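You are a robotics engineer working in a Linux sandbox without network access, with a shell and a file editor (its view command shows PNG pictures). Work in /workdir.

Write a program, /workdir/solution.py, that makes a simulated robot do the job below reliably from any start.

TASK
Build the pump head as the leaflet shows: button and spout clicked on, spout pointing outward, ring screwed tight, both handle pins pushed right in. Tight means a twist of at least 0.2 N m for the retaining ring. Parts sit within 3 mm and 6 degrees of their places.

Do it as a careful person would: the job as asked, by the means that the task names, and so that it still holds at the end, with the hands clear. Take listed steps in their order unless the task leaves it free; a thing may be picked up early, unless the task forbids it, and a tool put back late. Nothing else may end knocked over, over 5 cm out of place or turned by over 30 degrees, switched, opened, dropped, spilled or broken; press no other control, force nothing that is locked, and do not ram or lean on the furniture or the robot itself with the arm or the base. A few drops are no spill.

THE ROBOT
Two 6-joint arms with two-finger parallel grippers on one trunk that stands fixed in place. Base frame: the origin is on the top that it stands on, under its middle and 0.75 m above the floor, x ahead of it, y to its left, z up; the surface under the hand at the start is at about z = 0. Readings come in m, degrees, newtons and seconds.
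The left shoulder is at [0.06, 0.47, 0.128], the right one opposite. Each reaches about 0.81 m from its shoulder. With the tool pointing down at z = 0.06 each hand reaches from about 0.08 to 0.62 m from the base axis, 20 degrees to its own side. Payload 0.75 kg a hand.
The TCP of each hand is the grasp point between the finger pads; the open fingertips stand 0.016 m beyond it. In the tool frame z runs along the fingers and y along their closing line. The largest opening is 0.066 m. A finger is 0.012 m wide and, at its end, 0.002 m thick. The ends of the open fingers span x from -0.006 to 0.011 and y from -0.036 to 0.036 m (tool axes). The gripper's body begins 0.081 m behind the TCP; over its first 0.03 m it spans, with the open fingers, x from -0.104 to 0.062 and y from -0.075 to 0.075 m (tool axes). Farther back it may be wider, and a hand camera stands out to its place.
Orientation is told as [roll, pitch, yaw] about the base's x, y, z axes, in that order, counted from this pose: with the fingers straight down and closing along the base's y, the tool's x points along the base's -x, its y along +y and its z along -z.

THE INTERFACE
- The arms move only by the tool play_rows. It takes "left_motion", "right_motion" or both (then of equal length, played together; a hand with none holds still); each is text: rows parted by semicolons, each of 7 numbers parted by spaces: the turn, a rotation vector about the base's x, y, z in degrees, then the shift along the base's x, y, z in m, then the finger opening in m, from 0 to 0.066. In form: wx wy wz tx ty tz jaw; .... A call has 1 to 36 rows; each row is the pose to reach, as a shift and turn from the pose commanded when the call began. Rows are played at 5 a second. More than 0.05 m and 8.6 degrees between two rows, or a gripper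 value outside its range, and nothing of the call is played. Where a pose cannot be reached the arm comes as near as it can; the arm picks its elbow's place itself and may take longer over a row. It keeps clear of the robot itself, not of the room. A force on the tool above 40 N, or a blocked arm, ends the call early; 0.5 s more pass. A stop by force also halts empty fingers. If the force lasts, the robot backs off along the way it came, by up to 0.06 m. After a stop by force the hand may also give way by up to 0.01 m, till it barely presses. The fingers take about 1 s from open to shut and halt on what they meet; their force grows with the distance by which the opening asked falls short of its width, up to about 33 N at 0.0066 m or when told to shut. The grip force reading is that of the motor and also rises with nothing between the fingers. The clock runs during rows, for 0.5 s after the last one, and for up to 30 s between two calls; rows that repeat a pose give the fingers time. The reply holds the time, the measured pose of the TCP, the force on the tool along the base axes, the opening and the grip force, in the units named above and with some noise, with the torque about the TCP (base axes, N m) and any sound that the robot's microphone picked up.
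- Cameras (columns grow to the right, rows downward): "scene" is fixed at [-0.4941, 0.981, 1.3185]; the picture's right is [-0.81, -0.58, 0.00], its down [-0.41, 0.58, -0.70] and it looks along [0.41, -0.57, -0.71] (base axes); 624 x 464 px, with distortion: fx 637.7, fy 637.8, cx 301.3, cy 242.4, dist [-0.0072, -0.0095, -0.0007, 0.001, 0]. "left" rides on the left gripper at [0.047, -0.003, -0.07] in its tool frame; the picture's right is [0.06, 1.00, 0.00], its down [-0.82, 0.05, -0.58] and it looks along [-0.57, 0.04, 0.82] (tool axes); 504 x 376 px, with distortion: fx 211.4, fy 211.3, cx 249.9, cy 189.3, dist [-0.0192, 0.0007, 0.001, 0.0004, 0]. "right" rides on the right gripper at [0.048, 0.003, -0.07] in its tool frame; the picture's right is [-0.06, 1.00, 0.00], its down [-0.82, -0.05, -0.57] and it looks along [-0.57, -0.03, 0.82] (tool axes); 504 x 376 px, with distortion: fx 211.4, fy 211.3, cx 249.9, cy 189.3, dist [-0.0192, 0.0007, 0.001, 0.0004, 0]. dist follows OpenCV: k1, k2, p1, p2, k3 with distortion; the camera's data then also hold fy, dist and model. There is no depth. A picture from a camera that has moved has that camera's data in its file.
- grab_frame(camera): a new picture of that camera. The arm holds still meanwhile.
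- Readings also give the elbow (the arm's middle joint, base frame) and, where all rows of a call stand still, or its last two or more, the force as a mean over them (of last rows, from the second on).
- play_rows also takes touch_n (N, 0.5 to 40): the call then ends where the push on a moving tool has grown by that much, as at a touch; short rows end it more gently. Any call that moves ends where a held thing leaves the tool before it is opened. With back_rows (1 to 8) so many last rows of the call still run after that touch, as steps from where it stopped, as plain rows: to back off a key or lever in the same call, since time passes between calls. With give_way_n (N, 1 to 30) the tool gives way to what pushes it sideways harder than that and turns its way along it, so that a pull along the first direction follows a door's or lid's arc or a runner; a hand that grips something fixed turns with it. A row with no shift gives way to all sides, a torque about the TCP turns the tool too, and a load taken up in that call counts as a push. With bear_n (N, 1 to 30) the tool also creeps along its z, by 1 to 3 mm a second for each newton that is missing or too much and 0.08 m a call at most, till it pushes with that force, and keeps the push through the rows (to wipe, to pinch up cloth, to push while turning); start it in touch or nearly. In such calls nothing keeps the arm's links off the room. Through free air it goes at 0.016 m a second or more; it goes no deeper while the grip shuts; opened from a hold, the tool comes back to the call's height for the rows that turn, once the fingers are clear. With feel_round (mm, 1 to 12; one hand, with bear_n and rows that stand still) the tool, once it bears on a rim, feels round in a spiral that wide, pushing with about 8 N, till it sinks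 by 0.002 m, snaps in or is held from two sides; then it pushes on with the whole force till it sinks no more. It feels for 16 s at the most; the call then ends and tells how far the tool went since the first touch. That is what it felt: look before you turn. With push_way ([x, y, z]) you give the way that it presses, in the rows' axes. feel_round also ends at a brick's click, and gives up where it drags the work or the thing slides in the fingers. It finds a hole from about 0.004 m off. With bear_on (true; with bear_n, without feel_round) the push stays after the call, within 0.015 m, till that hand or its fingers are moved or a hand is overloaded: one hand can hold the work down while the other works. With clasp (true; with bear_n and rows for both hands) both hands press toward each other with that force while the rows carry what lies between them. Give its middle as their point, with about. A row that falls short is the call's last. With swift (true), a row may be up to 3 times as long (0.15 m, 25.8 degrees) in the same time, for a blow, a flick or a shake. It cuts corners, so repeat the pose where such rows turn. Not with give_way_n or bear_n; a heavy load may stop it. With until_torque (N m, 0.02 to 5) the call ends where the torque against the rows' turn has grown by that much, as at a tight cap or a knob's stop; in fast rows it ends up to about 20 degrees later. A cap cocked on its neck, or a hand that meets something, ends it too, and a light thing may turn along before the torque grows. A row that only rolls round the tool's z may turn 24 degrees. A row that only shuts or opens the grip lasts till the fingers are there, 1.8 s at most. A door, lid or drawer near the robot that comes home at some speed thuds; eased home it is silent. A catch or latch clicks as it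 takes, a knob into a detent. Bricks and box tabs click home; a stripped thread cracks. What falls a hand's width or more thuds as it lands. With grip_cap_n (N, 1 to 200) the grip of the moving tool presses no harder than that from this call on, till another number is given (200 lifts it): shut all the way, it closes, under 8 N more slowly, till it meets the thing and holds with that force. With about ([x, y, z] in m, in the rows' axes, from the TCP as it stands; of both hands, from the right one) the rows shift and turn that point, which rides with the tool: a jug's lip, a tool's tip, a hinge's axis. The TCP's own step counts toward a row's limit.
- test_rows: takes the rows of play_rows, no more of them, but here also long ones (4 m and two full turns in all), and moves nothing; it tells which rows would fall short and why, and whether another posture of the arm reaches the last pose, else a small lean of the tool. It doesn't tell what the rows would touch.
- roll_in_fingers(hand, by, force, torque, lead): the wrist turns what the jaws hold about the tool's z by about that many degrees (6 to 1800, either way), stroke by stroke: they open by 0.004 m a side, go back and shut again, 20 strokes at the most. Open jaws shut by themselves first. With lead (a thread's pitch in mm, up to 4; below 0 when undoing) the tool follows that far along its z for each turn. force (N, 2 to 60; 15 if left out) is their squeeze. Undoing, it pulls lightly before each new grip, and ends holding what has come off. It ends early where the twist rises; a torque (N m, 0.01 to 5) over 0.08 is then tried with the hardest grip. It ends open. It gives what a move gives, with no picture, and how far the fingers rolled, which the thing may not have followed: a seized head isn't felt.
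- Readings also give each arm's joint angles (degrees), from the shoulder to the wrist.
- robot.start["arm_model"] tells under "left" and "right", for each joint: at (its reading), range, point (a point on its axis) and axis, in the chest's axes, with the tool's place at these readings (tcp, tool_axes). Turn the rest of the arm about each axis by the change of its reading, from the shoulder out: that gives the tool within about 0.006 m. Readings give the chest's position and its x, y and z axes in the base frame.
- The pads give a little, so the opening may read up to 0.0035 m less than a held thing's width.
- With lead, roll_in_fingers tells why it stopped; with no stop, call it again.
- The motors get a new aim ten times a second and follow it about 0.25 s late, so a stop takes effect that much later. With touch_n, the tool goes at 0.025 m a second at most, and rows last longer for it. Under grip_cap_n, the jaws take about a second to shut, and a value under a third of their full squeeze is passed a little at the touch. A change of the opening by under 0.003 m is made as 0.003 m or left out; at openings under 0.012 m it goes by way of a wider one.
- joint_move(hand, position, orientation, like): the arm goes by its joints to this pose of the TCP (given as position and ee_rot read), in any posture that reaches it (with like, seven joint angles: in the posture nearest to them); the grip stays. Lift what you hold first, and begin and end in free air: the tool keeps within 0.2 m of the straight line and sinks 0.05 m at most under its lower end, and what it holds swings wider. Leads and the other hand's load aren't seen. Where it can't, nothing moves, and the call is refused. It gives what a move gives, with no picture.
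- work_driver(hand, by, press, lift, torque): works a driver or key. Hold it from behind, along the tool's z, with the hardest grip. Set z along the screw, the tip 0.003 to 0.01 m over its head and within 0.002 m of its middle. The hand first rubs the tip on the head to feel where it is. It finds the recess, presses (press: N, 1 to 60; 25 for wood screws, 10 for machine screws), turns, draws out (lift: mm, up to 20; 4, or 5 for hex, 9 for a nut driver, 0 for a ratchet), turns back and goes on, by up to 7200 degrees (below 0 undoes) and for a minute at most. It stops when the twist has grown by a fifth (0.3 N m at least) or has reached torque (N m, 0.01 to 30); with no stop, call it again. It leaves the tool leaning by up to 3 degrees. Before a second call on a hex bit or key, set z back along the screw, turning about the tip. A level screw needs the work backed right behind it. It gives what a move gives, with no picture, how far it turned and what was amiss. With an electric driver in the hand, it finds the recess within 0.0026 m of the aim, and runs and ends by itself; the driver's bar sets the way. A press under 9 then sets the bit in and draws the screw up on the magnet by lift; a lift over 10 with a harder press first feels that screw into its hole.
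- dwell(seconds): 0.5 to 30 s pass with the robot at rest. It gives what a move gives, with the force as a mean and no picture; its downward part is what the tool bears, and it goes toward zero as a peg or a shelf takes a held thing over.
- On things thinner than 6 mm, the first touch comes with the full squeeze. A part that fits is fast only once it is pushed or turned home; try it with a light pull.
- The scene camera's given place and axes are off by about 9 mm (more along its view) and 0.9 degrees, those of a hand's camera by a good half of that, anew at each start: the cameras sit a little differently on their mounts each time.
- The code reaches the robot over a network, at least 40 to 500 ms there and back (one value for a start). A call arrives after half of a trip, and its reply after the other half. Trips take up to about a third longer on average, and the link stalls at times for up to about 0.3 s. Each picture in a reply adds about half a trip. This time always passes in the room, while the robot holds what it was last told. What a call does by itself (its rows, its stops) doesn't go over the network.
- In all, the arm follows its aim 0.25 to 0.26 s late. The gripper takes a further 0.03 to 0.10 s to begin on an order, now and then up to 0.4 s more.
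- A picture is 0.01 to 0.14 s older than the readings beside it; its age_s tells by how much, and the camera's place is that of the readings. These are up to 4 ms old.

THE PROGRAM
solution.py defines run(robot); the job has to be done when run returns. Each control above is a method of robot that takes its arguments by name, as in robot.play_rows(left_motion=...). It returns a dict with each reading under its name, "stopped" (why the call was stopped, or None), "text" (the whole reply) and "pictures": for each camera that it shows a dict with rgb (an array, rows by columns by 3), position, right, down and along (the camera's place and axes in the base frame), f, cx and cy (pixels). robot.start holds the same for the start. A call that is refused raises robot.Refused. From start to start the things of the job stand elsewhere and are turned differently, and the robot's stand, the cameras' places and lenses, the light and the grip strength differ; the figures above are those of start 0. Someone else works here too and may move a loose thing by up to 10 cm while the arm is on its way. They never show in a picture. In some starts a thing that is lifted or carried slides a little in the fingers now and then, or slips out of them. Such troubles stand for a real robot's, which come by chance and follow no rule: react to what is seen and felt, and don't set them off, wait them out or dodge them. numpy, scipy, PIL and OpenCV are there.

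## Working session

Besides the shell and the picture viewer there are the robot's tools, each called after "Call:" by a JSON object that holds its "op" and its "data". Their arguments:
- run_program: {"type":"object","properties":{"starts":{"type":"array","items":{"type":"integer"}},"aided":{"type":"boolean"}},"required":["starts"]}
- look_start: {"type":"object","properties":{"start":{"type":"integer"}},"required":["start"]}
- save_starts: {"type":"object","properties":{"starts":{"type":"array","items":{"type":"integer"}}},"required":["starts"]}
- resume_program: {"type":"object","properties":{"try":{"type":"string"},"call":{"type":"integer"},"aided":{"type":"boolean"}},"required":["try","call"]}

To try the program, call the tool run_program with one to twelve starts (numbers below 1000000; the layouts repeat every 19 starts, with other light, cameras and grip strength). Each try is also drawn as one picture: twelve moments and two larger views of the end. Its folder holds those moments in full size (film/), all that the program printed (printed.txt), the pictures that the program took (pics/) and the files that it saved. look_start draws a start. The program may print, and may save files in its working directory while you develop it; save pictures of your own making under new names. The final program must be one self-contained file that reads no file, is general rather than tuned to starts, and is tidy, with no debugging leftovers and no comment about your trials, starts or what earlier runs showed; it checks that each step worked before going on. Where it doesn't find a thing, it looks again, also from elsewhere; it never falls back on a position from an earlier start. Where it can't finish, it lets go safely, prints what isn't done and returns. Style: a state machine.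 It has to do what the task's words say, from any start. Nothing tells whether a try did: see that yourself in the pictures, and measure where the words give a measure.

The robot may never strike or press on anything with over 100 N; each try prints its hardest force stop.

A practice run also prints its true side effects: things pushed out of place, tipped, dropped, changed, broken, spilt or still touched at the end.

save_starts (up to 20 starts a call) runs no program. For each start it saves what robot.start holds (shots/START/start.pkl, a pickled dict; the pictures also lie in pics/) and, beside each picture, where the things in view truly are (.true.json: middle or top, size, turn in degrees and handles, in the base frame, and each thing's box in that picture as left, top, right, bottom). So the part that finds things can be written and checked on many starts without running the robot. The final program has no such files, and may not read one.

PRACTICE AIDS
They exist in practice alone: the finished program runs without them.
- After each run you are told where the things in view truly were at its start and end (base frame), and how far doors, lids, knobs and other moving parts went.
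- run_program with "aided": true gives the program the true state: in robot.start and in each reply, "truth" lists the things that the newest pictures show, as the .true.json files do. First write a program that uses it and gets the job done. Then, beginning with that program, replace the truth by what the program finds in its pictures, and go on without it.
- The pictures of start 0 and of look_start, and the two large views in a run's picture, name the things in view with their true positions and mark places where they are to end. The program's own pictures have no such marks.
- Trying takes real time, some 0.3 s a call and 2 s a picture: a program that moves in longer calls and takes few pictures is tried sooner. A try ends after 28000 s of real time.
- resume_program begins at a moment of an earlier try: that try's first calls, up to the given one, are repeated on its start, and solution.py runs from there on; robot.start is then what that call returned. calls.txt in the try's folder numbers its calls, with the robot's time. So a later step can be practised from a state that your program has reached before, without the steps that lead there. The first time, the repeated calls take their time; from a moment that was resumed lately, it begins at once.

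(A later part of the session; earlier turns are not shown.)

```bash
cd /workdir/dev; cat kin.py rob.py vis.py
```

```text
import numpy as np, pickle
from scipy.spatial.transform import Rotation as Rot
R0=np.diag([-1.,1.,-1.])
import cv2
def rv(v): return cv2.Rodrigues(np.array(v,float))[0]
def logr(R):
    v=np.array([R[2,1]-R[1,2],R[0,2]-R[2,0],R[1,0]-R[0,1]])/2; s=np.linalg.norm(v); c=(np.trace(R)-1)/2
    if c<-0.99: return Rot.from_matrix(R).as_rotvec()
    return v*(np.arctan2(s,c)/s if s>1e-12 else 1)
def Rx(a): return rv([a,0,0])
def Ry(a): return rv([0,a,0])
def Rz(a): return rv([0,0,a])
def from_rpy(rpy): return Rot.from_euler('xyz',rpy,degrees=True).as_matrix()@R0
def to_rpy(R): return Rot.from_matrix(R@R0.T).as_euler('xyz',degrees=True)
def T(R=np.eye(3),p=(0,0,0)):
    M=np.eye(4); M[:3,:3]=R; M[:3,3]=p; return M
def inv(M): return T(M[:3,:3].T,-M[:3,:3].T@M[:3,3])
UP=0.3059; UPA=np.radians(11.23); FORE=0.3; HAND=0.1997
LO=np.radians([-175,-104,2,-175,-105,-175]); HI=np.radians([175,70,178,175,126,175])
SIDE={'left':1,'right':-1}
def fk(hand,q,full=False):
    s=SIDE[hand]; b=np.array([0.06,0.47*s,0.128])
    R1=Rz(-s*q[0]); e=b+R1@Ry(q[1]+UPA)@[0,0,UP]
    R3=R1@Ry(q[1]+q[2]); w=e+R3@[0,0,FORE]
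    R=R3@Rz(-s*q[3])@Ry(q[4])@Rz(-s*q[5])
    M=T(R,w+R[:,2]*HAND)
    return (M,e,w) if full else M
def ik(hand,M,near=None):
    s=SIDE[hand]; b=np.array([0.06,0.47*s,0.128])
    w=M[:3,3]-M[:3,2]*HAND-b
    az=np.arctan2(w[1],w[0]); r=np.hypot(w[0],w[1]); d=np.hypot(r,w[2])
    c=(d*d-UP*UP-FORE*FORE)/(2*UP*FORE)
    if abs(c)>1: return None
    g=np.arccos(c); a=np.arctan2(r,w[2])-np.arctan2(FORE*np.sin(g),UP+FORE*c)
    q=np.array([-s*az,a-UPA,g+UPA,0,0,0])
    W=(Rz(az)@Ry(q[1]+q[2])).T@M[:3,:3]
    out=[]
    for sg in (1,-1):
        q=q.copy(); q[4]=sg*np.arccos(np.clip(W[2,2],-1,1))
        q[3]=-s*np.arctan2(sg*W[1,2],sg*W[0,2]); q[5]=-s*np.arctan2(sg*W[2,1],-sg*W[2,0])
        if np.all(q>=LO) and np.all(q<=HI): out.append(q)
    if not out: return None
    if near is None: return out[0]
    return min(out,key=lambda q:np.abs(q-near).sum())
def readq(r,h):
    j=np.radians(r[h+'_joint angles']); return j[[0,1,3,4,5,6]]
def readT(r,h): return T(from_rpy(r[h+'_ee_rot']),r[h+'_position'])
def q7(q): return [float(x) for x in np.degrees([q[0],q[1],0,q[2],q[3],q[4],q[5]])]
if __name__=='__main__':
    np.set_printoptions(precision=4,suppress=True)
    for s in (0,7,9,13):
        d=pickle.load(open(f'/workdir/shots/{s}/start.pkl','rb'))
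        for h in SIDE:
            a=d['arm_model'][h]; q=np.radians(a['at'])[[0,1,3,4,5,6]]
            M=fk(h,q); print(h,M[:3,3]-a['tcp']-[0,0,0.128],np.abs(M[:3,:3].T-a['tool_axes']).max(),np.degrees(ik(h,M)-q), a['point'][1])
            p=d['pictures'][h]; C=T(np.array([p['right'],p['down'],p['along']]).T,p['position']); X=inv(M)@C
            print('   cam in tool',X[:3,3],X[:3,2],X[:3,0],p['f'],p['cx'],p['cy'],p['dist'])
    for h,j,pos,rot in (('left',[53.6, 17.1, 75.7, -20.1, 75.4, 56.5],[0.4019, 0.118, 0.1992],[2.0, -23.1, -0.6]),):
        M=fk(h,np.radians(j)); print(M[:3,3]-pos,to_rpy(M[:3,:3])-rot)
import numpy as np, pickle, cv2
from kin import *
class Rob:
    def __init__(s,robot):
        s.r=robot; s.last=robot.start; s.cmd={h:readT(robot.start,h) for h in SIDE}; s.jaw={h:0.066 for h in SIDE}; s.log=[]
        s.X={}
        for h in SIDE:
            s.X[h]=inv(readT(robot.start,h))@camT(robot.start['pictures'][h]) if h in robot.start['pictures'] else None
    def pose(s,h): return readT(s.last,h)
    def q(s,h): return readq(s.last,h)
    def jm(s,h,M,like=None):
        kw={} if like is None else dict(like=q7(like))
        s.last=s.r.joint_move(hand=h,position=[float(x) for x in M[:3,3]],orientation=[float(x) for x in to_rpy(M[:3,:3])],**kw)
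        s.cmd[h]=M.copy(); s.rec('jm',h); return s.last
    def rec(s,kind,h,**k):
        s.log.append(dict(kind=kind,hand=h,cmd={a:b.copy() for a,b in s.cmd.items()},read={a:b for a,b in s.last.items() if a not in('pictures','text')},**k))
    def rows(s,h,poses,jaw=None,**kw):
        C=s.cmd[h]; txt=[]
        if jaw is None: jaw=s.jaw[h]
        jaws=np.broadcast_to(jaw,len(poses))
        for M,j in zip(poses,jaws):
            w=np.degrees(Rot.from_matrix(M[:3,:3]@C[:3,:3].T).as_rotvec()); t=M[:3,3]-C[:3,3]
            txt.append(' '.join('%.4f'%x for x in w)+' '+' '.join('%.6f'%x for x in t)+' %.4f'%j)
        s.last=s.r.play_rows(**{h+'_motion':';'.join(txt)},**kw)
        s.cmd[h]=poses[-1].copy(); s.jaw[h]=float(jaws[-1]); s.rec('rows',h); return s.last
    def line(s,h,M,step=0.03,ang=7,hold=0,jaw=None,**kw):
        C=s.cmd[h]; w=Rot.from_matrix(M[:3,:3]@C[:3,:3].T).as_rotvec(); t=M[:3,3]-C[:3,3]
        n=max(1,int(np.ceil(max(np.linalg.norm(t)/step,np.degrees(np.linalg.norm(w))/ang))))
        P=[T(rv(w*k/n)@C[:3,:3],C[:3,3]+t*k/n) for k in range(1,n+1)]+[M]*hold
        for k in range(0,len(P),36): r=s.rows(h,P[k:k+36],jaw,**kw)
        return r
    def snap(s,h,name=None):
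        r=s.r.grab_frame(camera=h); p=r['pictures'][h]
        s.rec('pic',h,pic=p,name=name,truth=r.get('truth'))
        if name: cv2.imwrite(f'x_{name}.png',p['rgb'][:,:,::-1])
        return p
    def save(s): pickle.dump(s.log,open('log.pkl','wb'))
def camT(p):
    R=np.array([p['right'],p['down'],p['along']]).T; u,_,v=np.linalg.svd(R)
    return T(u@v,p['position'])
def down(p,yaw=0,pitch=0,roll=0):
    "tool pointing down, turned by yaw about the vertical, then leaning"
    return T(Rz(np.radians(yaw))@Ry(np.radians(pitch))@Rx(np.radians(roll))@R0,p)
def lookat(X,P,D,yaw,tilt):
    "tool pose whose camera looks at P from distance D; camera axis tilt from the vertical, heading yaw"
    R=Rz(np.radians(yaw))@Ry(np.radians(35.1-tilt))@R0
    a=R@X[:3,2]; c=np.asarray(P)-a*D
    return T(R,c-R@X[:3,3])
def thing(truth,name): return [t for t in truth if t['name']==name]
def views(b,h,P,specs,name,zsafe=0.16):
    for k,(yaw,tilt,D) in enumerate(specs):
        M=lookat(b.X[h],P,D,yaw,tilt); M[2,3]+=0.008
        q=ik(h,M,b.q(h))
        if q is None or q[2]<np.radians(10): print('no ik',name,k); continue
        U=M.copy(); U[2,3]=max(M[2,3],0.13)
        qu=ik(h,U,q)
        try:
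            if qu is None: U=M; qu=q
            b.jm(h,U,qu)
            b.line(h,M,hold=1); b.snap(h,f'{name}{k:02d}')
            if U is not M: b.line(h,U)
        except b.r.Refused as e: print(name,k,str(e)[:100])
import numpy as np, cv2
from scipy.spatial import ConvexHull
from scipy.spatial.transform import Rotation as Rot
from kin import logr, T, inv, rv, Rx, Ry, Rz
MM=0.001
def unit(v): return v/np.maximum(np.linalg.norm(v,axis=-1,keepdims=True),1e-12)
def apply(M,P): return np.asarray(P)@M[:3,:3].T+M[:3,3]
def nudge(M,d): return T(rv(d[3:])@M[:3,:3],M[:3,3]+d[:3])
def gap(A,B):
    "shift and turn (rotation vector) that take pose B to pose A"
    return np.r_[A[:3,3]-B[:3,3],logr(A[:3,:3]@B[:3,:3].T)]

def skin(rings,caps=True):
    rings=np.asarray(rings,float); m,n=rings.shape[:2]
    i,j=np.meshgrid(np.arange(m-1),np.arange(n),indexing='ij')
    a=(i*n+j).ravel(); b=(i*n+(j+1)%n).ravel()
    F=[np.c_[a,b,b+n],np.c_[a,b+n,a+n]]
    k=np.arange(1,n-1)
    F+=[np.c_[k*0,k+1,k],np.c_[k*0,k,k+1]+(m-1)*n]
    return rings.reshape(-1,3),np.vstack(F)
def circle(r,n):
    a=np.arange(n)*2*np.pi/n; r=r*(1+(np.pi/n)**2/3)
    return np.c_[r*np.cos(a),r*np.sin(a),0*a]
def lathe(profile,n=32,at=(0,0,0),R=np.eye(3)):
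    V,F=skin([circle(r,n)+[0,0,z] for r,z in profile]); return V@R.T+at,F
def ring(profile,n=32):
    V,F=skin([circle(r,n)+[0,0,z] for r,z in list(profile)+[profile[0]]])
    return V[:-n],F[:-2*(n-2)]%(len(V)-n)
def box(x0,x1,y0,y1,z0,z1):
    return skin([[(x0,y0,z),(x1,y0,z),(x1,y1,z),(x0,y1,z)] for z in (z0,z1)])
def sweep(path,section,side):
    "section (u,v) carried along a flat path; v lies along side, the normal of the path's plane"
    path=np.asarray(path,float); d=unit(np.diff(path,axis=0)); t=unit(np.vstack([d[:1],d[:-1]+d[1:],d[-1:]]))
    u=np.cross(side,t); u/=np.sum(t*np.vstack([d,d[-1:]]),1)[:,None]
    return skin([p+np.outer(section[:,0],a)+np.outer(section[:,1],side) for p,a in zip(path,u)])

class Shape:
    def __init__(s,*pieces):
        off=np.cumsum([0]+[len(V) for V,F in pieces])
        s.V=np.vstack([V for V,F in pieces])*MM; s.F=np.vstack([F+o for (V,F),o in zip(pieces,off)])
        a,b,c=s.V[s.F].transpose(1,0,2); s.N=unit(np.cross(b-a,c-a))
        E=np.stack([s.F,np.roll(s.F,-1,1)],2).reshape(-1,2); face=np.repeat(np.arange(len(s.F)),3)
        o=np.lexsort((E[:,0]<E[:,1],E.max(1),E.min(1))); E=E[o][1::2]; f=face[o].reshape(-1,2)[:,::-1]
        n1,n2=s.N[f[:,0]],s.N[f[:,1]]; cos=np.sum(n1*n2,1); keep=cos<0.9999
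        convex=np.sum(np.cross(n1,n2)*(s.V[E[:,1]]-s.V[E[:,0]]),1)>0
        keep&=convex; s.E,s.f,s.sharp=E[keep],f[keep],cos[keep]<0.5

class View:
    def __init__(s,pic):
        s.rgb=pic['rgb']; s.f=np.array([pic['f'],pic.get('fy',pic['f'])]); s.c=np.array([pic['cx'],pic['cy']]); s.dist=np.array(pic.get('dist',np.zeros(5)),float)
        u,_,v=np.linalg.svd(np.array([pic['right'],pic['down'],pic['along']]).T); s.read=T(u@v,pic['position'])
        s.h,s.w=s.rgb.shape[:2]
        g=np.sqrt(cv2.GaussianBlur(s.rgb.astype(np.float32),(0,0),0.7)+4)
        s.gx=cv2.Sobel(g,-1,1,0,scale=0.125); s.gy=cv2.Sobel(g,-1,0,1,scale=0.125)
        s.noise=float(np.median(np.sqrt((s.gx**2).sum(2))))
    def project(s,P):
        x=P[...,:2]/np.maximum(P[...,2:],1e-4); r2=np.minimum((x*x).sum(-1,keepdims=True),4); k1,k2,p1,p2,k3=s.dist
        d=x*(1+r2*(k1+r2*(k2+r2*k3)))+r2*[p2,p1]+2*x*(x@[p2,p1])[...,None]
        return d*s.f+s.c
    def rays(s,uv):
        uv=np.asarray(uv,float); x=(uv-s.c)/s.f; one=np.ones(x.shape[:-1]+(1,))
        for _ in range(6): x=x+(uv-s.project(np.concatenate([x,one],-1)))/s.f
        return np.concatenate([x,one],-1)
    def slope(s,uv,n):
        "strength of an edge across direction n at the image points uv"
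        m=uv.astype(np.float32); gx=cv2.remap(s.gx,m,None,cv2.INTER_LINEAR); gy=cv2.remap(s.gy,m,None,cv2.INTER_LINEAR)
        nx,ny=n[:,0,None,None],n[:,1,None,None]
        return np.sqrt(((gx*nx+gy*ny)**2).sum(2)),np.sqrt(((gx*ny-gy*nx)**2).sum(2))

def hidden(P,tris,slack=0.0012):
    "which of the camera-frame points lie behind one of the camera-frame triangles"
    a,b,c=tris.transpose(1,0,2); n=np.cross(b-a,c-a); d=np.sum(n*a,1); k=d<0
    a,b,c,n,d=a[k],b[k],c[k],n[k],d[k]
    Q=(P-slack*unit(P)).astype(np.float32); f=lambda M:Q@M.T.astype(np.float32)
    return ((f(np.cross(a,b))<=0)&(f(np.cross(b,c))<=0)&(f(np.cross(c,a))<=0)&(f(n)<d)).any(1)

def outline(view,shape,M,others=(),spacing=2.5):
    "visible edge points of a shape at pose M in the camera's frame: edge number, place along it, whether on a contour"
    V=apply(M,shape.V); eye=inv(M)[:3,3]
    front=np.sum(shape.N*(eye-shape.V[shape.F[:,0]]),1)>0; fr=front[shape.f]
    contour=fr[:,0]!=fr[:,1]
    e=np.flatnonzero((contour|(fr.all(1)&shape.sharp))&(V[shape.E,2].max(1)>0.02))
    A,B=V[shape.E[e,0]],V[shape.E[e,1]]
    length=np.minimum(np.linalg.norm(view.project(A)-view.project(B),axis=1),500)/spacing
    cum=np.r_[0,np.cumsum(length)]; at=np.arange(0.5,cum[-1]); k=np.searchsorted(cum,at)-1
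    t=(at-cum[k])/length[k]; P=A[k]+t[:,None]*(B-A)[k]; uv=view.project(P)
    ok=(P[:,2]>0.015)&(uv>3).all(1)&(uv<[view.w-4,view.h-4]).all(1)
    k,t,P=k[ok],t[ok],P[ok]
    ok=~hidden(P,np.vstack([V[shape.F]]+list(others)))
    return e[k[ok]],t[ok],contour[e[k[ok]]]
def points(shape,e,t):
    A,B=shape.V[shape.E[e,0]],shape.V[shape.E[e,1]]; return A+t[:,None]*(B-A),unit(B-A)
def normals(view,P,D):
    uv=view.project(P); d=unit(view.project(P+1e-4*D)-uv); return uv,np.c_[d[:,1],-d[:,0]]
def peaks(view,uv,n,reach):
    k=np.arange(-reach-1,reach+1.01,0.5)
    s,side=view.slope(uv[:,None]+k[None,:,None]*n[:,None],n)
    s=cv2.GaussianBlur(s,(3,1),0); a,b,c=s[:,:-2],s[:,1:-1],s[:,2:]
    off=k[1:-1]+0.25*(a-c)/np.minimum(a-2*b+c,-1e-6)
    q=np.maximum(b-0.7*side[:,1:-1]-1.5*view.noise,0)*((b>=a)&(b>c))
    return np.where(q>0,off,0),q/(q+0.15+2*view.noise)
def draw(view,items,z=2,g=0.5,others=()):
    im=cv2.resize((255*(view.rgb[:,:,::-1]/255.)**g).astype(np.uint8),None,fx=z,fy=z,interpolation=cv2.INTER_CUBIC)
    tr=[apply(M,s.V)[s.F] for s,M in items]
    for i,(s,M) in enumerate(items):
        e,t,c=outline(view,s,M,tr[:i]+tr[i+1:]+list(others),2.5)
        uv=(view.project(apply(M,points(s,e,t)[0]))+0.5)*z-0.5
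        for p,cc in zip(uv,c): cv2.circle(im,(int(round(p[0]*8)),int(round(p[1]*8))),6,(0,0,255) if cc else (0,255,255),-1,cv2.LINE_AA,3)
    return im

class Node:
    "a rigid pose that an adjustment may change"
    size=6; step=staticmethod(nudge)
    def __init__(s,M,free=True): s.M=M.copy(); s.free=free
class Numbers(Node):
    step=staticmethod(np.add)
    def __init__(s,values): s.M=np.array(values,float); s.free=True; s.size=len(s.M)
class Sight:
    "a shape (placed by offset on node) as seen in a view taken from the camera node"
    def __init__(s,view,cam,shape,node,offset=np.eye(4),weight=1.0):
        s.view,s.cam,s.shape,s.node,s.offset,s.weight=view,cam,shape,node,offset,weight; s.score=0; s.count=0
    def pose(s): return inv(s.cam.M)@s.node.M@s.offset
def tie(a,b,M,sigma):
    "prior: node a stands at pose M in the frame of node b; sigma in mm and degrees, along and about b's axes"
    W=1/(np.asarray(sigma,float)*np.repeat([MM,np.pi/180],3))
    return (a,b),lambda:W*gap(inv(b.M)@a.M,M)
WORLD=Node(np.eye(4),False)
def adjust(sights,ties=(),reaches=(8,4,2),pick=None,extra=None):
    nodes=[]
    for n in [n for s in sights for n in (s.cam,s.node)]+[n for t in ties for n in t[0]]:
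        if n.free and n not in nodes: nodes.append(n)
    ends=np.cumsum([n.size for n in nodes]); col={n:slice(e-n.size,e) for n,e in zip(nodes,ends)}; N=ends[-1]
    for reach in reaches:
        live=[s for s in sights if s.weight>0]
        for s in sights: s.tris=apply(s.pose(),s.shape.V)[s.shape.F]
        for s in live:
            s.e,s.t,contour=outline(s.view,s.shape,s.pose(),[o.tris for o in sights if o.view is s.view and o is not s])
            s.P,D=points(s.shape,s.e,s.t); s.trust=np.where(contour,1,0.4)
            if pick: s.trust=s.trust*pick(s)
            s.count=len(s.P)
            if s.count:
                M=s.pose(); s.uv,s.n=normals(s.view,apply(M,s.P),D@M[:3,:3].T); s.off,s.q=peaks(s.view,s.uv,s.n,reach)
        live=[s for s in live if s.count]
        for width in np.maximum(reach*np.array([0.6,0.4,0.3,0.2,0.2]),0.5):
            H=np.eye(N)*1e-3; g=np.zeros(N)
            for s in live:
                P=apply(s.pose(),s.P); now=np.sum((s.view.project(P)-s.uv)*s.n,1)
                d=s.off-now[:,None]; like=s.q/(1+(d/width)**2); k=like.argmax(1); i=np.arange(len(k))
                s.r=d[i,k]; s.w=s.weight*s.trust*like[i,k]/(1+(s.r/width)**2)/(1+width*width)
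                s.fit=s.q[i,k]*np.exp(-0.5*(s.r/0.8)**2)
                s.score=float(np.sum(s.fit*s.trust)/max(s.trust.sum(),1))
                nf=s.n*s.view.f; G=(np.c_[nf,-np.sum(nf*P[:,:2],1)/P[:,2]]/P[:,2:])@s.cam.M[:3,:3].T; s.G=G
                X=apply(s.cam.M,P); J=np.zeros((len(P),N))
                for n,sign in ((s.node,1),(s.cam,-1)):
                    if n.free: J[:,col[n]]+=sign*np.c_[G,np.cross(X-n.M[:3,3],G)]
                s.J=J; H+=J.T@(J*s.w[:,None]); g+=J.T@(s.w*s.r)
            for ns,res in ties:
                r=res(); J=np.zeros((len(r),N))
                for n in ns:
                    if not n.free: continue
                    M=n.M
                    for i in range(n.size):
                        n.M=n.step(M,np.eye(n.size)[i]*1e-6); J[:,col[n].start+i]=(res()-r)/1e-6
                    n.M=M
                H+=J.T@J; g-=J.T@r
            step=np.linalg.solve(H,g) if extra is None else extra(live,H,g)
            for n in nodes: n.M=n.step(n.M,step[col[n]])
    C=np.linalg.inv(H)
    for n in nodes: n.cov=C[col[n],col[n]]
def field(view,blur):
    "edge direction (as a doubled angle) times edge strength, spread over blur pixels"
    if not hasattr(view,'fields'): view.fields={}
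    if blur not in view.fields:
        xx,yy,xy=(view.gx**2).sum(2),(view.gy**2).sum(2),(view.gx*view.gy).sum(2)
        F=np.dstack([xx-yy,2*xy])/(xx+yy+(0.12+3*view.noise)**2)[...,None]
        view.fields[blur]=cv2.GaussianBlur(F.astype(np.float32),(0,0),blur)*(1+0.5*blur)
    return view.fields[blur]
def support(view,P,D,shifts,blur):
    "mean edge evidence under camera-frame points P (running along D) for each camera-frame shift"
    uv,n=normals(view,P,D); at=view.project(P[None]+shifts[:,None]).astype(np.float32)
    F=cv2.remap(field(view,blur),at,None,cv2.INTER_LINEAR)
    return (F[...,0]*(n[:,0]**2-n[:,1]**2)+F[...,1]*2*n[:,0]*n[:,1]).mean(1)
def grid(*spans):
    return np.stack(np.meshgrid(*[np.arange(-int(r/s),int(r/s)+1)*s for r,s in spans],indexing='ij'),-1).reshape(-1,len(spans))
```

```bash
cd /workdir/dev; cat hand.py cal.py hous1.py hous2.py mont.py tray0.py; cat ../solution.py ../show_all.py; cat ../shots/2/pics/*.true.json | head -150; ls ../shots/2 ../shots/2/pics
```

```text
from vis import *
def finger(sg):
    rings=[]
    for z,b in ((16,0),(-37,0),(-41,3.2),(-47,6),(-53,7),(-60,5),(-80,0)):
        d=16-z; xf=-1.9-0.36*min(d,72); xn=7.9+0.2*min(d,72)+b; yo=2.0+0.43*min(d,60)
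        r=np.array([(xf,0.1*d,z),(xn,0.12*d,z),(xn,yo,z),(xf,yo,z)])*[1,sg,1]; rings.append(r[::sg])
    return Shape(skin(rings[::-1]))
FINGERS=[(finger(1),1),(finger(-1),-1)]
def finger_sights(view,cam,tool,w,weight=0):
    return [Sight(view,cam,s,tool,T(p=[0,sg*w/2,0]),weight) for s,sg in FINGERS]
def finger_pick(s): return (s.trust==1)*((s.P[:,2]>-0.032)|(s.P[:,0]<-0.01)&(abs(s.P[:,1])<0.009)&(s.P[:,2]>-0.05))
def calibrate(views,X):
    cam=Node(X); ss=[s for v,w in views for s in finger_sights(v,cam,WORLD,w,1)]
    sh=grid((13,1),(13,1),(13,1.5))*MM; sc=0
    for s in ss:
        M=s.pose(); e,t,c=outline(s.view,s.shape,M,spacing=6); s.P,D=points(s.shape,e,t); s.trust=c*1.0; k=finger_pick(s)>0
        sc=sc+support(s.view,apply(M,s.P[k]),D[k]@M[:3,:3].T,sh,2)
    cam.M=cam.M@T(p=-sh[sc.argmax()])
    adjust(ss,[tie(cam,WORLD,X,[5,5,5,0.35,0.35,0.35])],(5,3,2),finger_pick)
    return cam.M,np.mean([s.score for s in ss])
from vis import *
class Dims:
    "fits the numbers of a shape along with the poses"
    def __init__(s,build,p,free,sig=1.5):
        s.build,s.p,s.free,s.p0,s.sig=build,dict(p),list(free),dict(p),sig; s.shapes=build(s.p)
    def __call__(s,live,H,g):
        N=len(g); K=len(s.free); HH=np.zeros((N+K,N+K)); HH[:N,:N]=H; gg=np.r_[g,np.zeros(K)]
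        dV=[[ (b.V-a.V)/0.01 for a,b in zip(s.shapes,s.build({**s.p,k:s.p[k]+0.01}))] for k in s.free]
        for o in live:
            if o.shape not in s.shapes: continue
            i=s.shapes.index(o.shape); E=o.shape.E[o.e]; G=o.G@(o.node.M@o.offset)[:3,:3]
            J=np.stack([np.sum(G*(d[i][E[:,0]]*(1-o.t[:,None])+d[i][E[:,1]]*o.t[:,None]),1) for d in dV],1)
            HH[N:,N:]+=J.T@(J*o.w[:,None]); X=o.J.T@(J*o.w[:,None]); HH[:N,N:]+=X; HH[N:,:N]+=X.T; gg[N:]+=J.T@(o.w*o.r)
        HH[N:,N:]+=np.eye(K)/s.sig**2; gg[N:]+=np.array([s.p0[k]-s.p[k] for k in s.free])/s.sig**2
        x=np.linalg.solve(HH,gg); s.sd=np.sqrt(np.diag(np.linalg.inv(HH))[N:])
        for k,d in zip(s.free,x[N:]): s.p[k]+=d
        for a,b in zip(s.shapes,s.build(s.p)): a.V=b.V; a.N=b.N
        for o in live: o.P=points(o.shape,o.e,o.t)[0]
        return x[:N]
    def show(s): print(', '.join(f'{k}={s.p[k]:.2f}({d:.2f})' for k,d in zip(s.free,s.sd)))
import sys,time; sys.path.insert(0,'/workdir/dev')
from rob import *; from cal import *; from mont import *; from hand import *
np.set_printoptions(precision=2,suppress=True,linewidth=200)
P=dict(R0=55,H0=26,c0=1.5,R1=40,H1=44,c1=1.5,R2=26.5,H2=54,Rb=24.5,Zf=16,Rs=7.5,Zs=19,Rh=3.5,xt=-76,yt=15,zt0=12,zt1=26,xb=65,Rk=10.5,zk=33,Rkh=5,xk=75,yk=11,zk0=11,zk1=20,yf=42,xf=8,zf=43,xs0=10,xs1=14,ys=54,zs=34,zp=34,Rp=2.6)
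def build(p):
    g=type('o',(),p)
    body=lathe([(g.R0,0),(g.R0,g.H0-g.c0),(g.R0-g.c0,g.H0),(g.R1,g.H0),(g.R1,g.H1-g.c1),(g.R1-g.c1,g.H1),(g.R2,g.H1),(g.R2,g.H2-0.6),(g.R2-0.6,g.H2),(g.Rb+0.3,g.H2),(g.Rb,g.H2-0.3),(g.Rb,g.Zf),(g.Rs,g.Zf),(g.Rs,g.Zs),(g.Rh,g.Zs),(g.Rh,5)],48)
    sock=lathe([(g.Rk,g.zk1-1),(g.Rk,g.zk-0.7),(g.Rk-0.7,g.zk),(g.Rkh,g.zk),(g.Rkh,g.zk1+1)],24,(g.xb,0,0))
    ps=[body,sock,box(g.xt,-50,-g.yt,g.yt,g.zt0,g.zt1),box(50,g.xk,-g.yk,g.yk,g.zk0,g.zk1),box(-g.xf,g.xf,36,g.yf,25,g.zf),box(-g.xf,g.xf,-g.yf,-36,25,g.zf),
        box(g.xs0,g.xs1,42,g.ys,25,g.zs),box(g.xs0,g.xs1,-g.ys,-42,25,g.zs)]
    for sg in (1,-1): ps.append(lathe([(g.Rp,g.yf-1),(g.Rp,g.yf+0.05)],16,(0,0,g.zp),Rx(-sg*np.pi/2)))
    return [Shape(*ps)]
if __name__=='__main__':
    D=Dims(build,P,list(P),2)
    L=[e for e in pickle.load(open('/workdir/runs/006_start2/log.pkl','rb')) if (e.get('name') or '').startswith('hous')]
    h='left'; v=View(L[0]['pic']); X0=inv(readT(L[0]['read'],h))@v.read
    X,sc=calibrate([(View(e['pic']),0.066) for e in L[:3]],X0); print(gap(X,X0)*np.repeat([1000,57.3],3),sc)
    H=Node(T(Rz(np.radians(17)),[0.272,0.025,0]),False); S=[];ties=[];cams=[]
    for e in L:
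        v=View(e['pic']); tool=v.read@inv(X0); cam=Node(tool@X); 
        s=Sight(v,cam,D.shapes[0],H); fs=finger_sights(v,cam,cam,0.066)
        for f in fs: f.offset=inv(X)@f.offset
        M=s.pose(); ee,t,c=outline(v,s.shape,M,[apply(f.pose(),f.shape.V)[f.shape.F] for f in fs],4); Pp,Dd=points(s.shape,ee[c],t[c])
        sh=grid((16,1.5),(16,1.5),(12,3))*MM; sc=support(v,apply(M,Pp),Dd@M[:3,:3].T,sh,2); cam.M=cam.M@T(p=-sh[sc.argmax()])
        tt=tie(cam,WORLD,tool@X,[10,10,10,4,4,4]); adjust([s]+fs,[tt],(8,6,4)); S.append([s]+fs); ties.append(tt); cams.append((cam,tool,e))
    D.free=[k for k in P if k not in('H2',)]
    adjust(sum(S,[]),ties,(6,5,4,3,3,2,2),None,D); D.show()
    for (cam,tool,e),s in zip(cams,S):
        print(e['name'],np.degrees(readq(e['read'],h)),gap(cam.M@inv(X),tool)*np.repeat([1000,57.3],3),'%.2f'%s[0].score)
    ims=[draw(s[0].view,[(o.shape,o.pose()) for o in s],2.4,0.45)[130:730,290:910] for s in S]
    cv2.imwrite('/workdir/v/a.png',montage([ims[i] for i in (0,2,7,8,10,12)],3))
    pickle.dump(D.p,open('/workdir/dev/hous.pkl','wb'))
import sys,time; sys.path.insert(0,'/workdir/dev')
from hous1 import *
p=dict(P); p.update(R0=56,H0=27,c0=2,R1=40,H1=44,c1=1.2,R2=26.5,Rb=25,Zf=16,Rs=7.7,Zs=19,Rh=4,xt=-75,yt=15,zt0=9,zt1=26,xb=64.5,Rk=11.3,zk=30.5,Rkh=6,xk=75,yk=10,zk0=11,zk1=20,yf=41,xf=9,zf=44,xs0=10.3,xs1=14.5,ys=52,zs=35,zp=34.5,Rp=2.5)
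shape=build(p)[0]; shape.sharp&=shape.convex
for run,xy,yaw in (('007_start2',(0.22,-0.028),15),('007_start21',(0.272,0.025),17),('006_start2',(0.272,0.025),17)):
    L=[e for e in pickle.load(open(f'/workdir/runs/{run}/log.pkl','rb')) if e['kind']=='pic' and e['hand']=='left']
    h='left'; v=View(L[0]['pic']); X0=inv(readT(L[0]['read'],h))@v.read
    X,sc=calibrate([(View(e['pic']),e['read']['left_gripper_width']) for e in (L[-6:-1] if run<'007' or 1 else L[:3])],X0); print(run,gap(X,X0)*np.repeat([1000,57.3],3),sc)
    H=Node(T(Rz(np.radians(yaw)),[*xy,0]),False); D=np.eye(4)
    for e in L:
        if not e['name'].startswith(('sys','hous')): continue
        v=View(e['pic']); tool=v.read@inv(X0); cam=Node(D@tool@X)
        s=Sight(v,cam,shape,H); fs=finger_sights(v,cam,cam,0.066)
        for f in fs: f.offset=inv(X)@f.offset
        M=s.pose(); ee,t,c=outline(v,s.shape,M,[apply(f.pose(),f.shape.V)[f.shape.F] for f in fs],4); Pp,Dd=points(s.shape,ee[c],t[c])
        sh=grid((16,1.5),(16,1.5),(12,3))*MM; sc=support(v,apply(M,Pp),Dd@M[:3,:3].T,sh,2); cam.M=cam.M@T(p=-sh[sc.argmax()])
        tt=tie(cam,WORLD,tool@X,[10,10,10,4,4,4]); adjust([s]+fs,[tt],(8,6,4,3,2)); D=cam.M@inv(X)@inv(tool)
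        q=ik(h,tool,readq(e['read'],h)); qt=ik(h,cam.M@inv(X),q)
        print(e['name'],np.degrees(q).round(1),gap(cam.M@inv(X),tool)*np.repeat([1000,57.3],3),'dq',np.degrees(qt-q),'%.2f'%s.score,(np.sqrt(np.diag(cam.cov))*np.repeat([1000,57.3],3))[[0,2,3,5]])
import sys,cv2,numpy as np,glob
def montage(ims,cols,labels=None):
    h=max(i.shape[0] for i in ims); w=max(i.shape[1] for i in ims)
    rows=(len(ims)+cols-1)//cols; out=np.zeros((rows*h,cols*w,3),np.uint8)
    for k,i in enumerate(ims):
        y,x=k//cols*h,k%cols*w; out[y:y+i.shape[0],x:x+i.shape[1]]=i
        if labels: cv2.putText(out,labels[k],(x+4,y+14),0,0.45,(0,255,255),1)
    return out
def gamma(im,g): return (255*(im/255.)**g).astype(np.uint8)
import sys,time; sys.path.insert(0,'/workdir/dev')
from rob import *; from hand import *; from mont import *
np.set_printoptions(precision=1,suppress=True,linewidth=200)
L=[e for e in pickle.load(open('/workdir/runs/007_start2/log.pkl','rb')) if e.get('name')=='fin66']
L+=[e for e in pickle.load(open('/workdir/runs/006_start2/log.pkl','rb')) if e.get('name') in('spout00','pin00','pin03')]
e=L[0]; h='left'; v=View(e['pic']); X0=inv(readT(e['read'],h))@v.read; X,_=calibrate([(v,0.066)],X0)
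off=np.radians([0.55,1.5,-1.8,-3.4,1.9,0.6]); out=[]
for e in L:
    v=View(e['pic']); q=ik(h,v.read@inv(X0),readq(e['read'],h)); C=fk(h,q+off)@X
    xs=np.arange(0.25,0.42,0.0004); ys=np.arange(0.10,0.39,0.0004); G=np.stack(np.meshgrid(xs,ys),-1); G=np.dstack([G,np.full(G.shape[:2],0.008)])
    im=cv2.remap(v.rgb[:,:,::-1],v.project(apply(inv(C),G)).astype(np.float32),None,cv2.INTER_CUBIC); im=gamma(im,0.8)
    for y in np.arange(0.1,0.39,0.02): cv2.putText(im,'%d'%round(y*1000),(0,int((y-0.1)/0.0004)+3),0,0.35,(0,255,255)); cv2.line(im,(25,int((y-0.1)/0.0004)),(32,int((y-0.1)/0.0004)),(0,255,255))
    for x in np.arange(0.26,0.42,0.02): cv2.putText(im,'%d'%round(x*1000),(int((x-0.25)/0.0004)-10,720),0,0.35,(0,255,255)); cv2.line(im,(int((x-0.25)/0.0004),700),(int((x-0.25)/0.0004),708),(0,255,255))
    out.append(im)
cv2.imwrite('/workdir/v/a.png',montage(out,4))
import sys; sys.path.insert(0,'/workdir/dev')
from rob import *
def run(robot):
    b=Rob(robot)
    b.jm('left',down([0.25,0.2,0.25],-60)); b.jm('right',down([0.25,-0.3,0.2],60))
    P=np.array([0.25,0.02,0.15])
    b.jm('left',down(P,-90))
    k=0
    for D,dz,tilt in ((0.17,0.035,90),(0.26,0.09,90)):
      b.jm('right',lookat(b.X['right'],P+[0,0,dz],D,90,tilt))
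      for yaw,jaw in ((-90,0.066),(-45,0.066),(0,0.066),(0,0.0),(45,0.0),(90,0.0),(90,0.066)):
        if D<0.2 and yaw<-50: pass
        try:
            b.line('left',down(P,yaw),jaw=jaw,hold=4)
        except robot.Refused as e: print(e)
        b.snap('right','g%02d'%k); k+=1
    b.save()
import pickle, json, numpy as np, cv2
ims=[]
for s in range(19):
    d=pickle.load(open(f'shots/{s}/start.pkl','rb'))
    p=d['pictures']['scene']
    print(s,'cam',p['position'],p['along'],p['f'],p['rgb'].shape, 'hand',d['pictures']['left']['f'],d['pictures']['left']['rgb'].shape, d['left_position'],d['right_position'], d['chest position'])
    t=json.load(open(f'shots/{s}/pics/000_scene.true.json'))
    for th in t['things']:
        print('    %-16s'%th['name'],th['centre'],th['size'],th['yaw'],th['tilt'],th['foot_top_z'],'box' in th)
    im=cv2.resize(p['rgb'][:,:,::-1],(624,464)).copy()
    cv2.putText(im,str(s),(10,30),0,1,(0,255,255),2)
    ims.append(im)
ims.append(ims[0]*0)
for k in range(0,20,4):
    cv2.imwrite(f'v/scenes{k//4}.png',np.vstack([np.hstack(ims[k:k+2]),np.hstack(ims[k+2:k+4])]))
{"time_s": 0.0, "things": [{"name": "pump housing", "centre": [0.272, 0.025, 0.027], "size": [0.112, 0.151, 0.054], "yaw": 107.0, "tilt": 0, "foot_top_z": [0.0, 0.054], "box": [105, -7, 232, 84]}, {"name": "air valve", "centre": [0.453, -0.009, 0.017], "size": [0.016, 0.016, 0.034], "yaw": 157.0, "tilt": 0, "foot_top_z": [0.0, 0.034]}, {"name": "pump spring", "centre": [0.405, -0.001, 0.017], "size": [0.024, 0.023, 0.034], "yaw": -123.0, "tilt": 0, "foot_top_z": [0.0, 0.034], "box": [152, 117, 177, 144]}, {"name": "pump bellows", "centre": [0.451, -0.103, 0.023], "size": [0.048, 0.048, 0.046], "yaw": -85.0, "tilt": 0, "foot_top_z": [0.0, 0.046], "box": [67, 138, 120, 180]}, {"name": "carrying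 handle", "centre": [0.326, -0.176, 0.008], "size": [0.108, 0.086, 0.015], "yaw": -87.0, "tilt": 0, "foot_top_z": [0.0, 0.015], "box": [-9, -3, 56, 96]}, {"name": "handle pin", "centre": [0.366, 0.246, 0.016], "size": [0.013, 0.013, 0.035], "yaw": 93.0, "tilt": 91, "foot_top_z": [0.01, 0.023], "box": [343, 104, 371, 115]}, {"name": "handle pin", "centre": [0.366, 0.171, 0.016], "size": [0.013, 0.013, 0.035], "yaw": 93.0, "tilt": 91, "foot_top_z": [0.01, 0.023], "box": [288, 100, 316, 112]}, {"name": "pump button", "centre": [0.125, -0.08, 0.009], "size": [0.048, 0.048, 0.018], "yaw": 162.0, "tilt": 0, "foot_top_z": [0.0, 0.018]}, {"name": "retaining ring", "centre": [0.301, -0.355, 0.01], "size": [0.061, 0.061, 0.019], "yaw": 133.0, "tilt": 0, "foot_top_z": [0.0, 0.019]}, {"name": "pouring spout", "centre": [0.316, 0.365, 0.007], "size": [0.018, 0.06, 0.035], "yaw": -5.0, "tilt": 90, "foot_top_z": [-0.004, 0.019], "box": [435, 43, 486, 99]}, {"name": "leaflet", "centre": [0.611, 0.04, 0.133], "size": [0.42, 0.193, 0.265], "yaw": -90.0, "tilt": 0, "foot_top_z": [0.0, 0.265], "box": [18, 191, 358, 386]}]}{"time_s": 0.0, "things": [{"name": "pump housing", "centre": [0.272, 0.025, 0.027], "size": [0.112, 0.151, 0.054], "yaw": 107.0, "tilt": 0, "foot_top_z": [0.0, 0.054], "box": [344, -6, 464, 112]}, {"name": "air valve", "centre": [0.453, -0.009, 0.017], "size": [0.016, 0.016, 0.034], "yaw": 157.0, "tilt": 0, "foot_top_z": [0.0, 0.034]}, {"name": "pump spring", "centre": [0.405, -0.001, 0.017], "size": [0.024, 0.023, 0.034], "yaw": -123.0, "tilt": 0, "foot_top_z": [0.0, 0.034], "box": [340, 140, 361, 150]}, {"name": "pump bellows", "centre": [0.451, -0.103, 0.023], "size": [0.048, 0.048, 0.046], "yaw": -85.0, "tilt": 0, "foot_top_z": [0.0, 0.046], "box": [264, 165, 299, 203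]}, {"name": "carrying handle", "centre": [0.326, -0.176, 0.008], "size": [0.108, 0.086, 0.015], "yaw": -87.0, "tilt": 0, "foot_top_z": [0.0, 0.015], "box": [173, 57, 269, 137]}, {"name": "handle pin", "centre": [0.366, 0.246, 0.016], "size": [0.013, 0.013, 0.035], "yaw": 93.0, "tilt": 91, "foot_top_z": [0.01, 0.023]}, {"name": "handle pin", "centre": [0.366, 0.171, 0.016], "size": [0.013, 0.013, 0.035], "yaw": 93.0, "tilt": 91, "foot_top_z": [0.01, 0.023], "box": [461, 115, 489, 125]}, {"name": "pump button", "centre": [0.125, -0.08, 0.009], "size": [0.048, 0.048, 0.018], "yaw": 162.0, "tilt": 0, "foot_top_z": [0.0, 0.018]}, {"name": "retaining ring", "centre": [0.301, -0.355, 0.01], "size": [0.061, 0.061, 0.019], "yaw": 133.0, "tilt": 0, "foot_top_z": [0.0, 0.019], "box": [41, 59, 107, 117]}, {"name": "pouring spout", "centre": [0.316, 0.365, 0.007], "size": [0.018, 0.06, 0.035], "yaw": -5.0, "tilt": 90, "foot_top_z": [-0.004, 0.019]}, {"name": "leaflet", "centre": [0.611, 0.04, 0.133], "size": [0.42, 0.193, 0.265], "yaw": -90.0, "tilt": 0, "foot_top_z": [0.0, 0.265], "box": [241, 203, 510, 386]}]}{"time_s": 0.0, "things": [{"name": "pump housing", "centre": [0.272, 0.025, 0.027], "size": [0.112, 0.151, 0.054], "yaw": 107.0, "tilt": 0, "foot_top_z": [0.0, 0.054], "box": [260, 212, 328, 305]}, {"name": "air valve", "centre": [0.453, -0.009, 0.017], "size": [0.016, 0.016, 0.034], "yaw": 157.0, "tilt": 0, "foot_top_z": [0.0, 0.034], "box": [332, 154, 341, 166]}, {"name": "pump spring", "centre": [0.405, -0.001, 0.017], "size": [0.024, 0.023, 0.034], "yaw": -123.0, "tilt": 0, "foot_top_z": [0.0, 0.034], "box": [319, 176, 333, 196]}, {"name": "pump bellows", "centre": [0.451, -0.103, 0.023], "size": [0.048, 0.048, 0.046], "yaw": -85.0, "tilt": 0, "foot_top_z": [0.0, 0.046],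 "box": [376, 154, 406, 188]}, {"name": "carrying handle", "centre": [0.326, -0.176, 0.008], "size": [0.108, 0.086, 0.015], "yaw": -87.0, "tilt": 0, "foot_top_z": [0.0, 0.015], "box": [384, 224, 455, 283]}, {"name": "handle pin", "centre": [0.366, 0.246, 0.016], "size": [0.013, 0.013, 0.035], "yaw": 93.0, "tilt": 91, "foot_top_z": [0.01, 0.023], "box": [168, 176, 189, 185]}, {"name": "handle pin", "centre": [0.366, 0.171, 0.016], "size": [0.013, 0.013, 0.035], "yaw": 93.0, "tilt": 91, "foot_top_z": [0.01, 0.023], "box": [211, 185, 232, 193]}, {"name": "pump button", "centre": [0.125, -0.08, 0.009], "size": [0.048, 0.048, 0.018], "yaw": 162.0, "tilt": 0, "foot_top_z": [0.0, 0.018], "box": [325, 346, 355, 377]}, {"name": "retaining ring", "centre": [0.301, -0.355, 0.01], "size": [0.061, 0.061, 0.019], "yaw": 133.0, "tilt": 0, "foot_top_z": [0.0, 0.019], "box": [508, 269, 548, 307]}, {"name": "pouring spout", "centre": [0.316, 0.365, 0.007], "size": [0.018, 0.06, 0.035], "yaw": -5.0, "tilt": 90, "foot_top_z": [-0.004, 0.019], "box": [89, 188, 117, 214]}, {"name": "leaflet", "centre": [0.611, 0.04, 0.133], "size": [0.42, 0.193, 0.265], "yaw": -90.0, "tilt": 0, "foot_top_z": [0.0, 0.265], "box": [196, -1, 479, 148]}]}../shots/2:
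pics
start.pkl

../shots/2/pics:
000_left.json
000_left.png
000_left.true.json
000_right.json
000_right.png
000_right.true.json
000_scene.json
000_scene.png
000_scene.true.json
```

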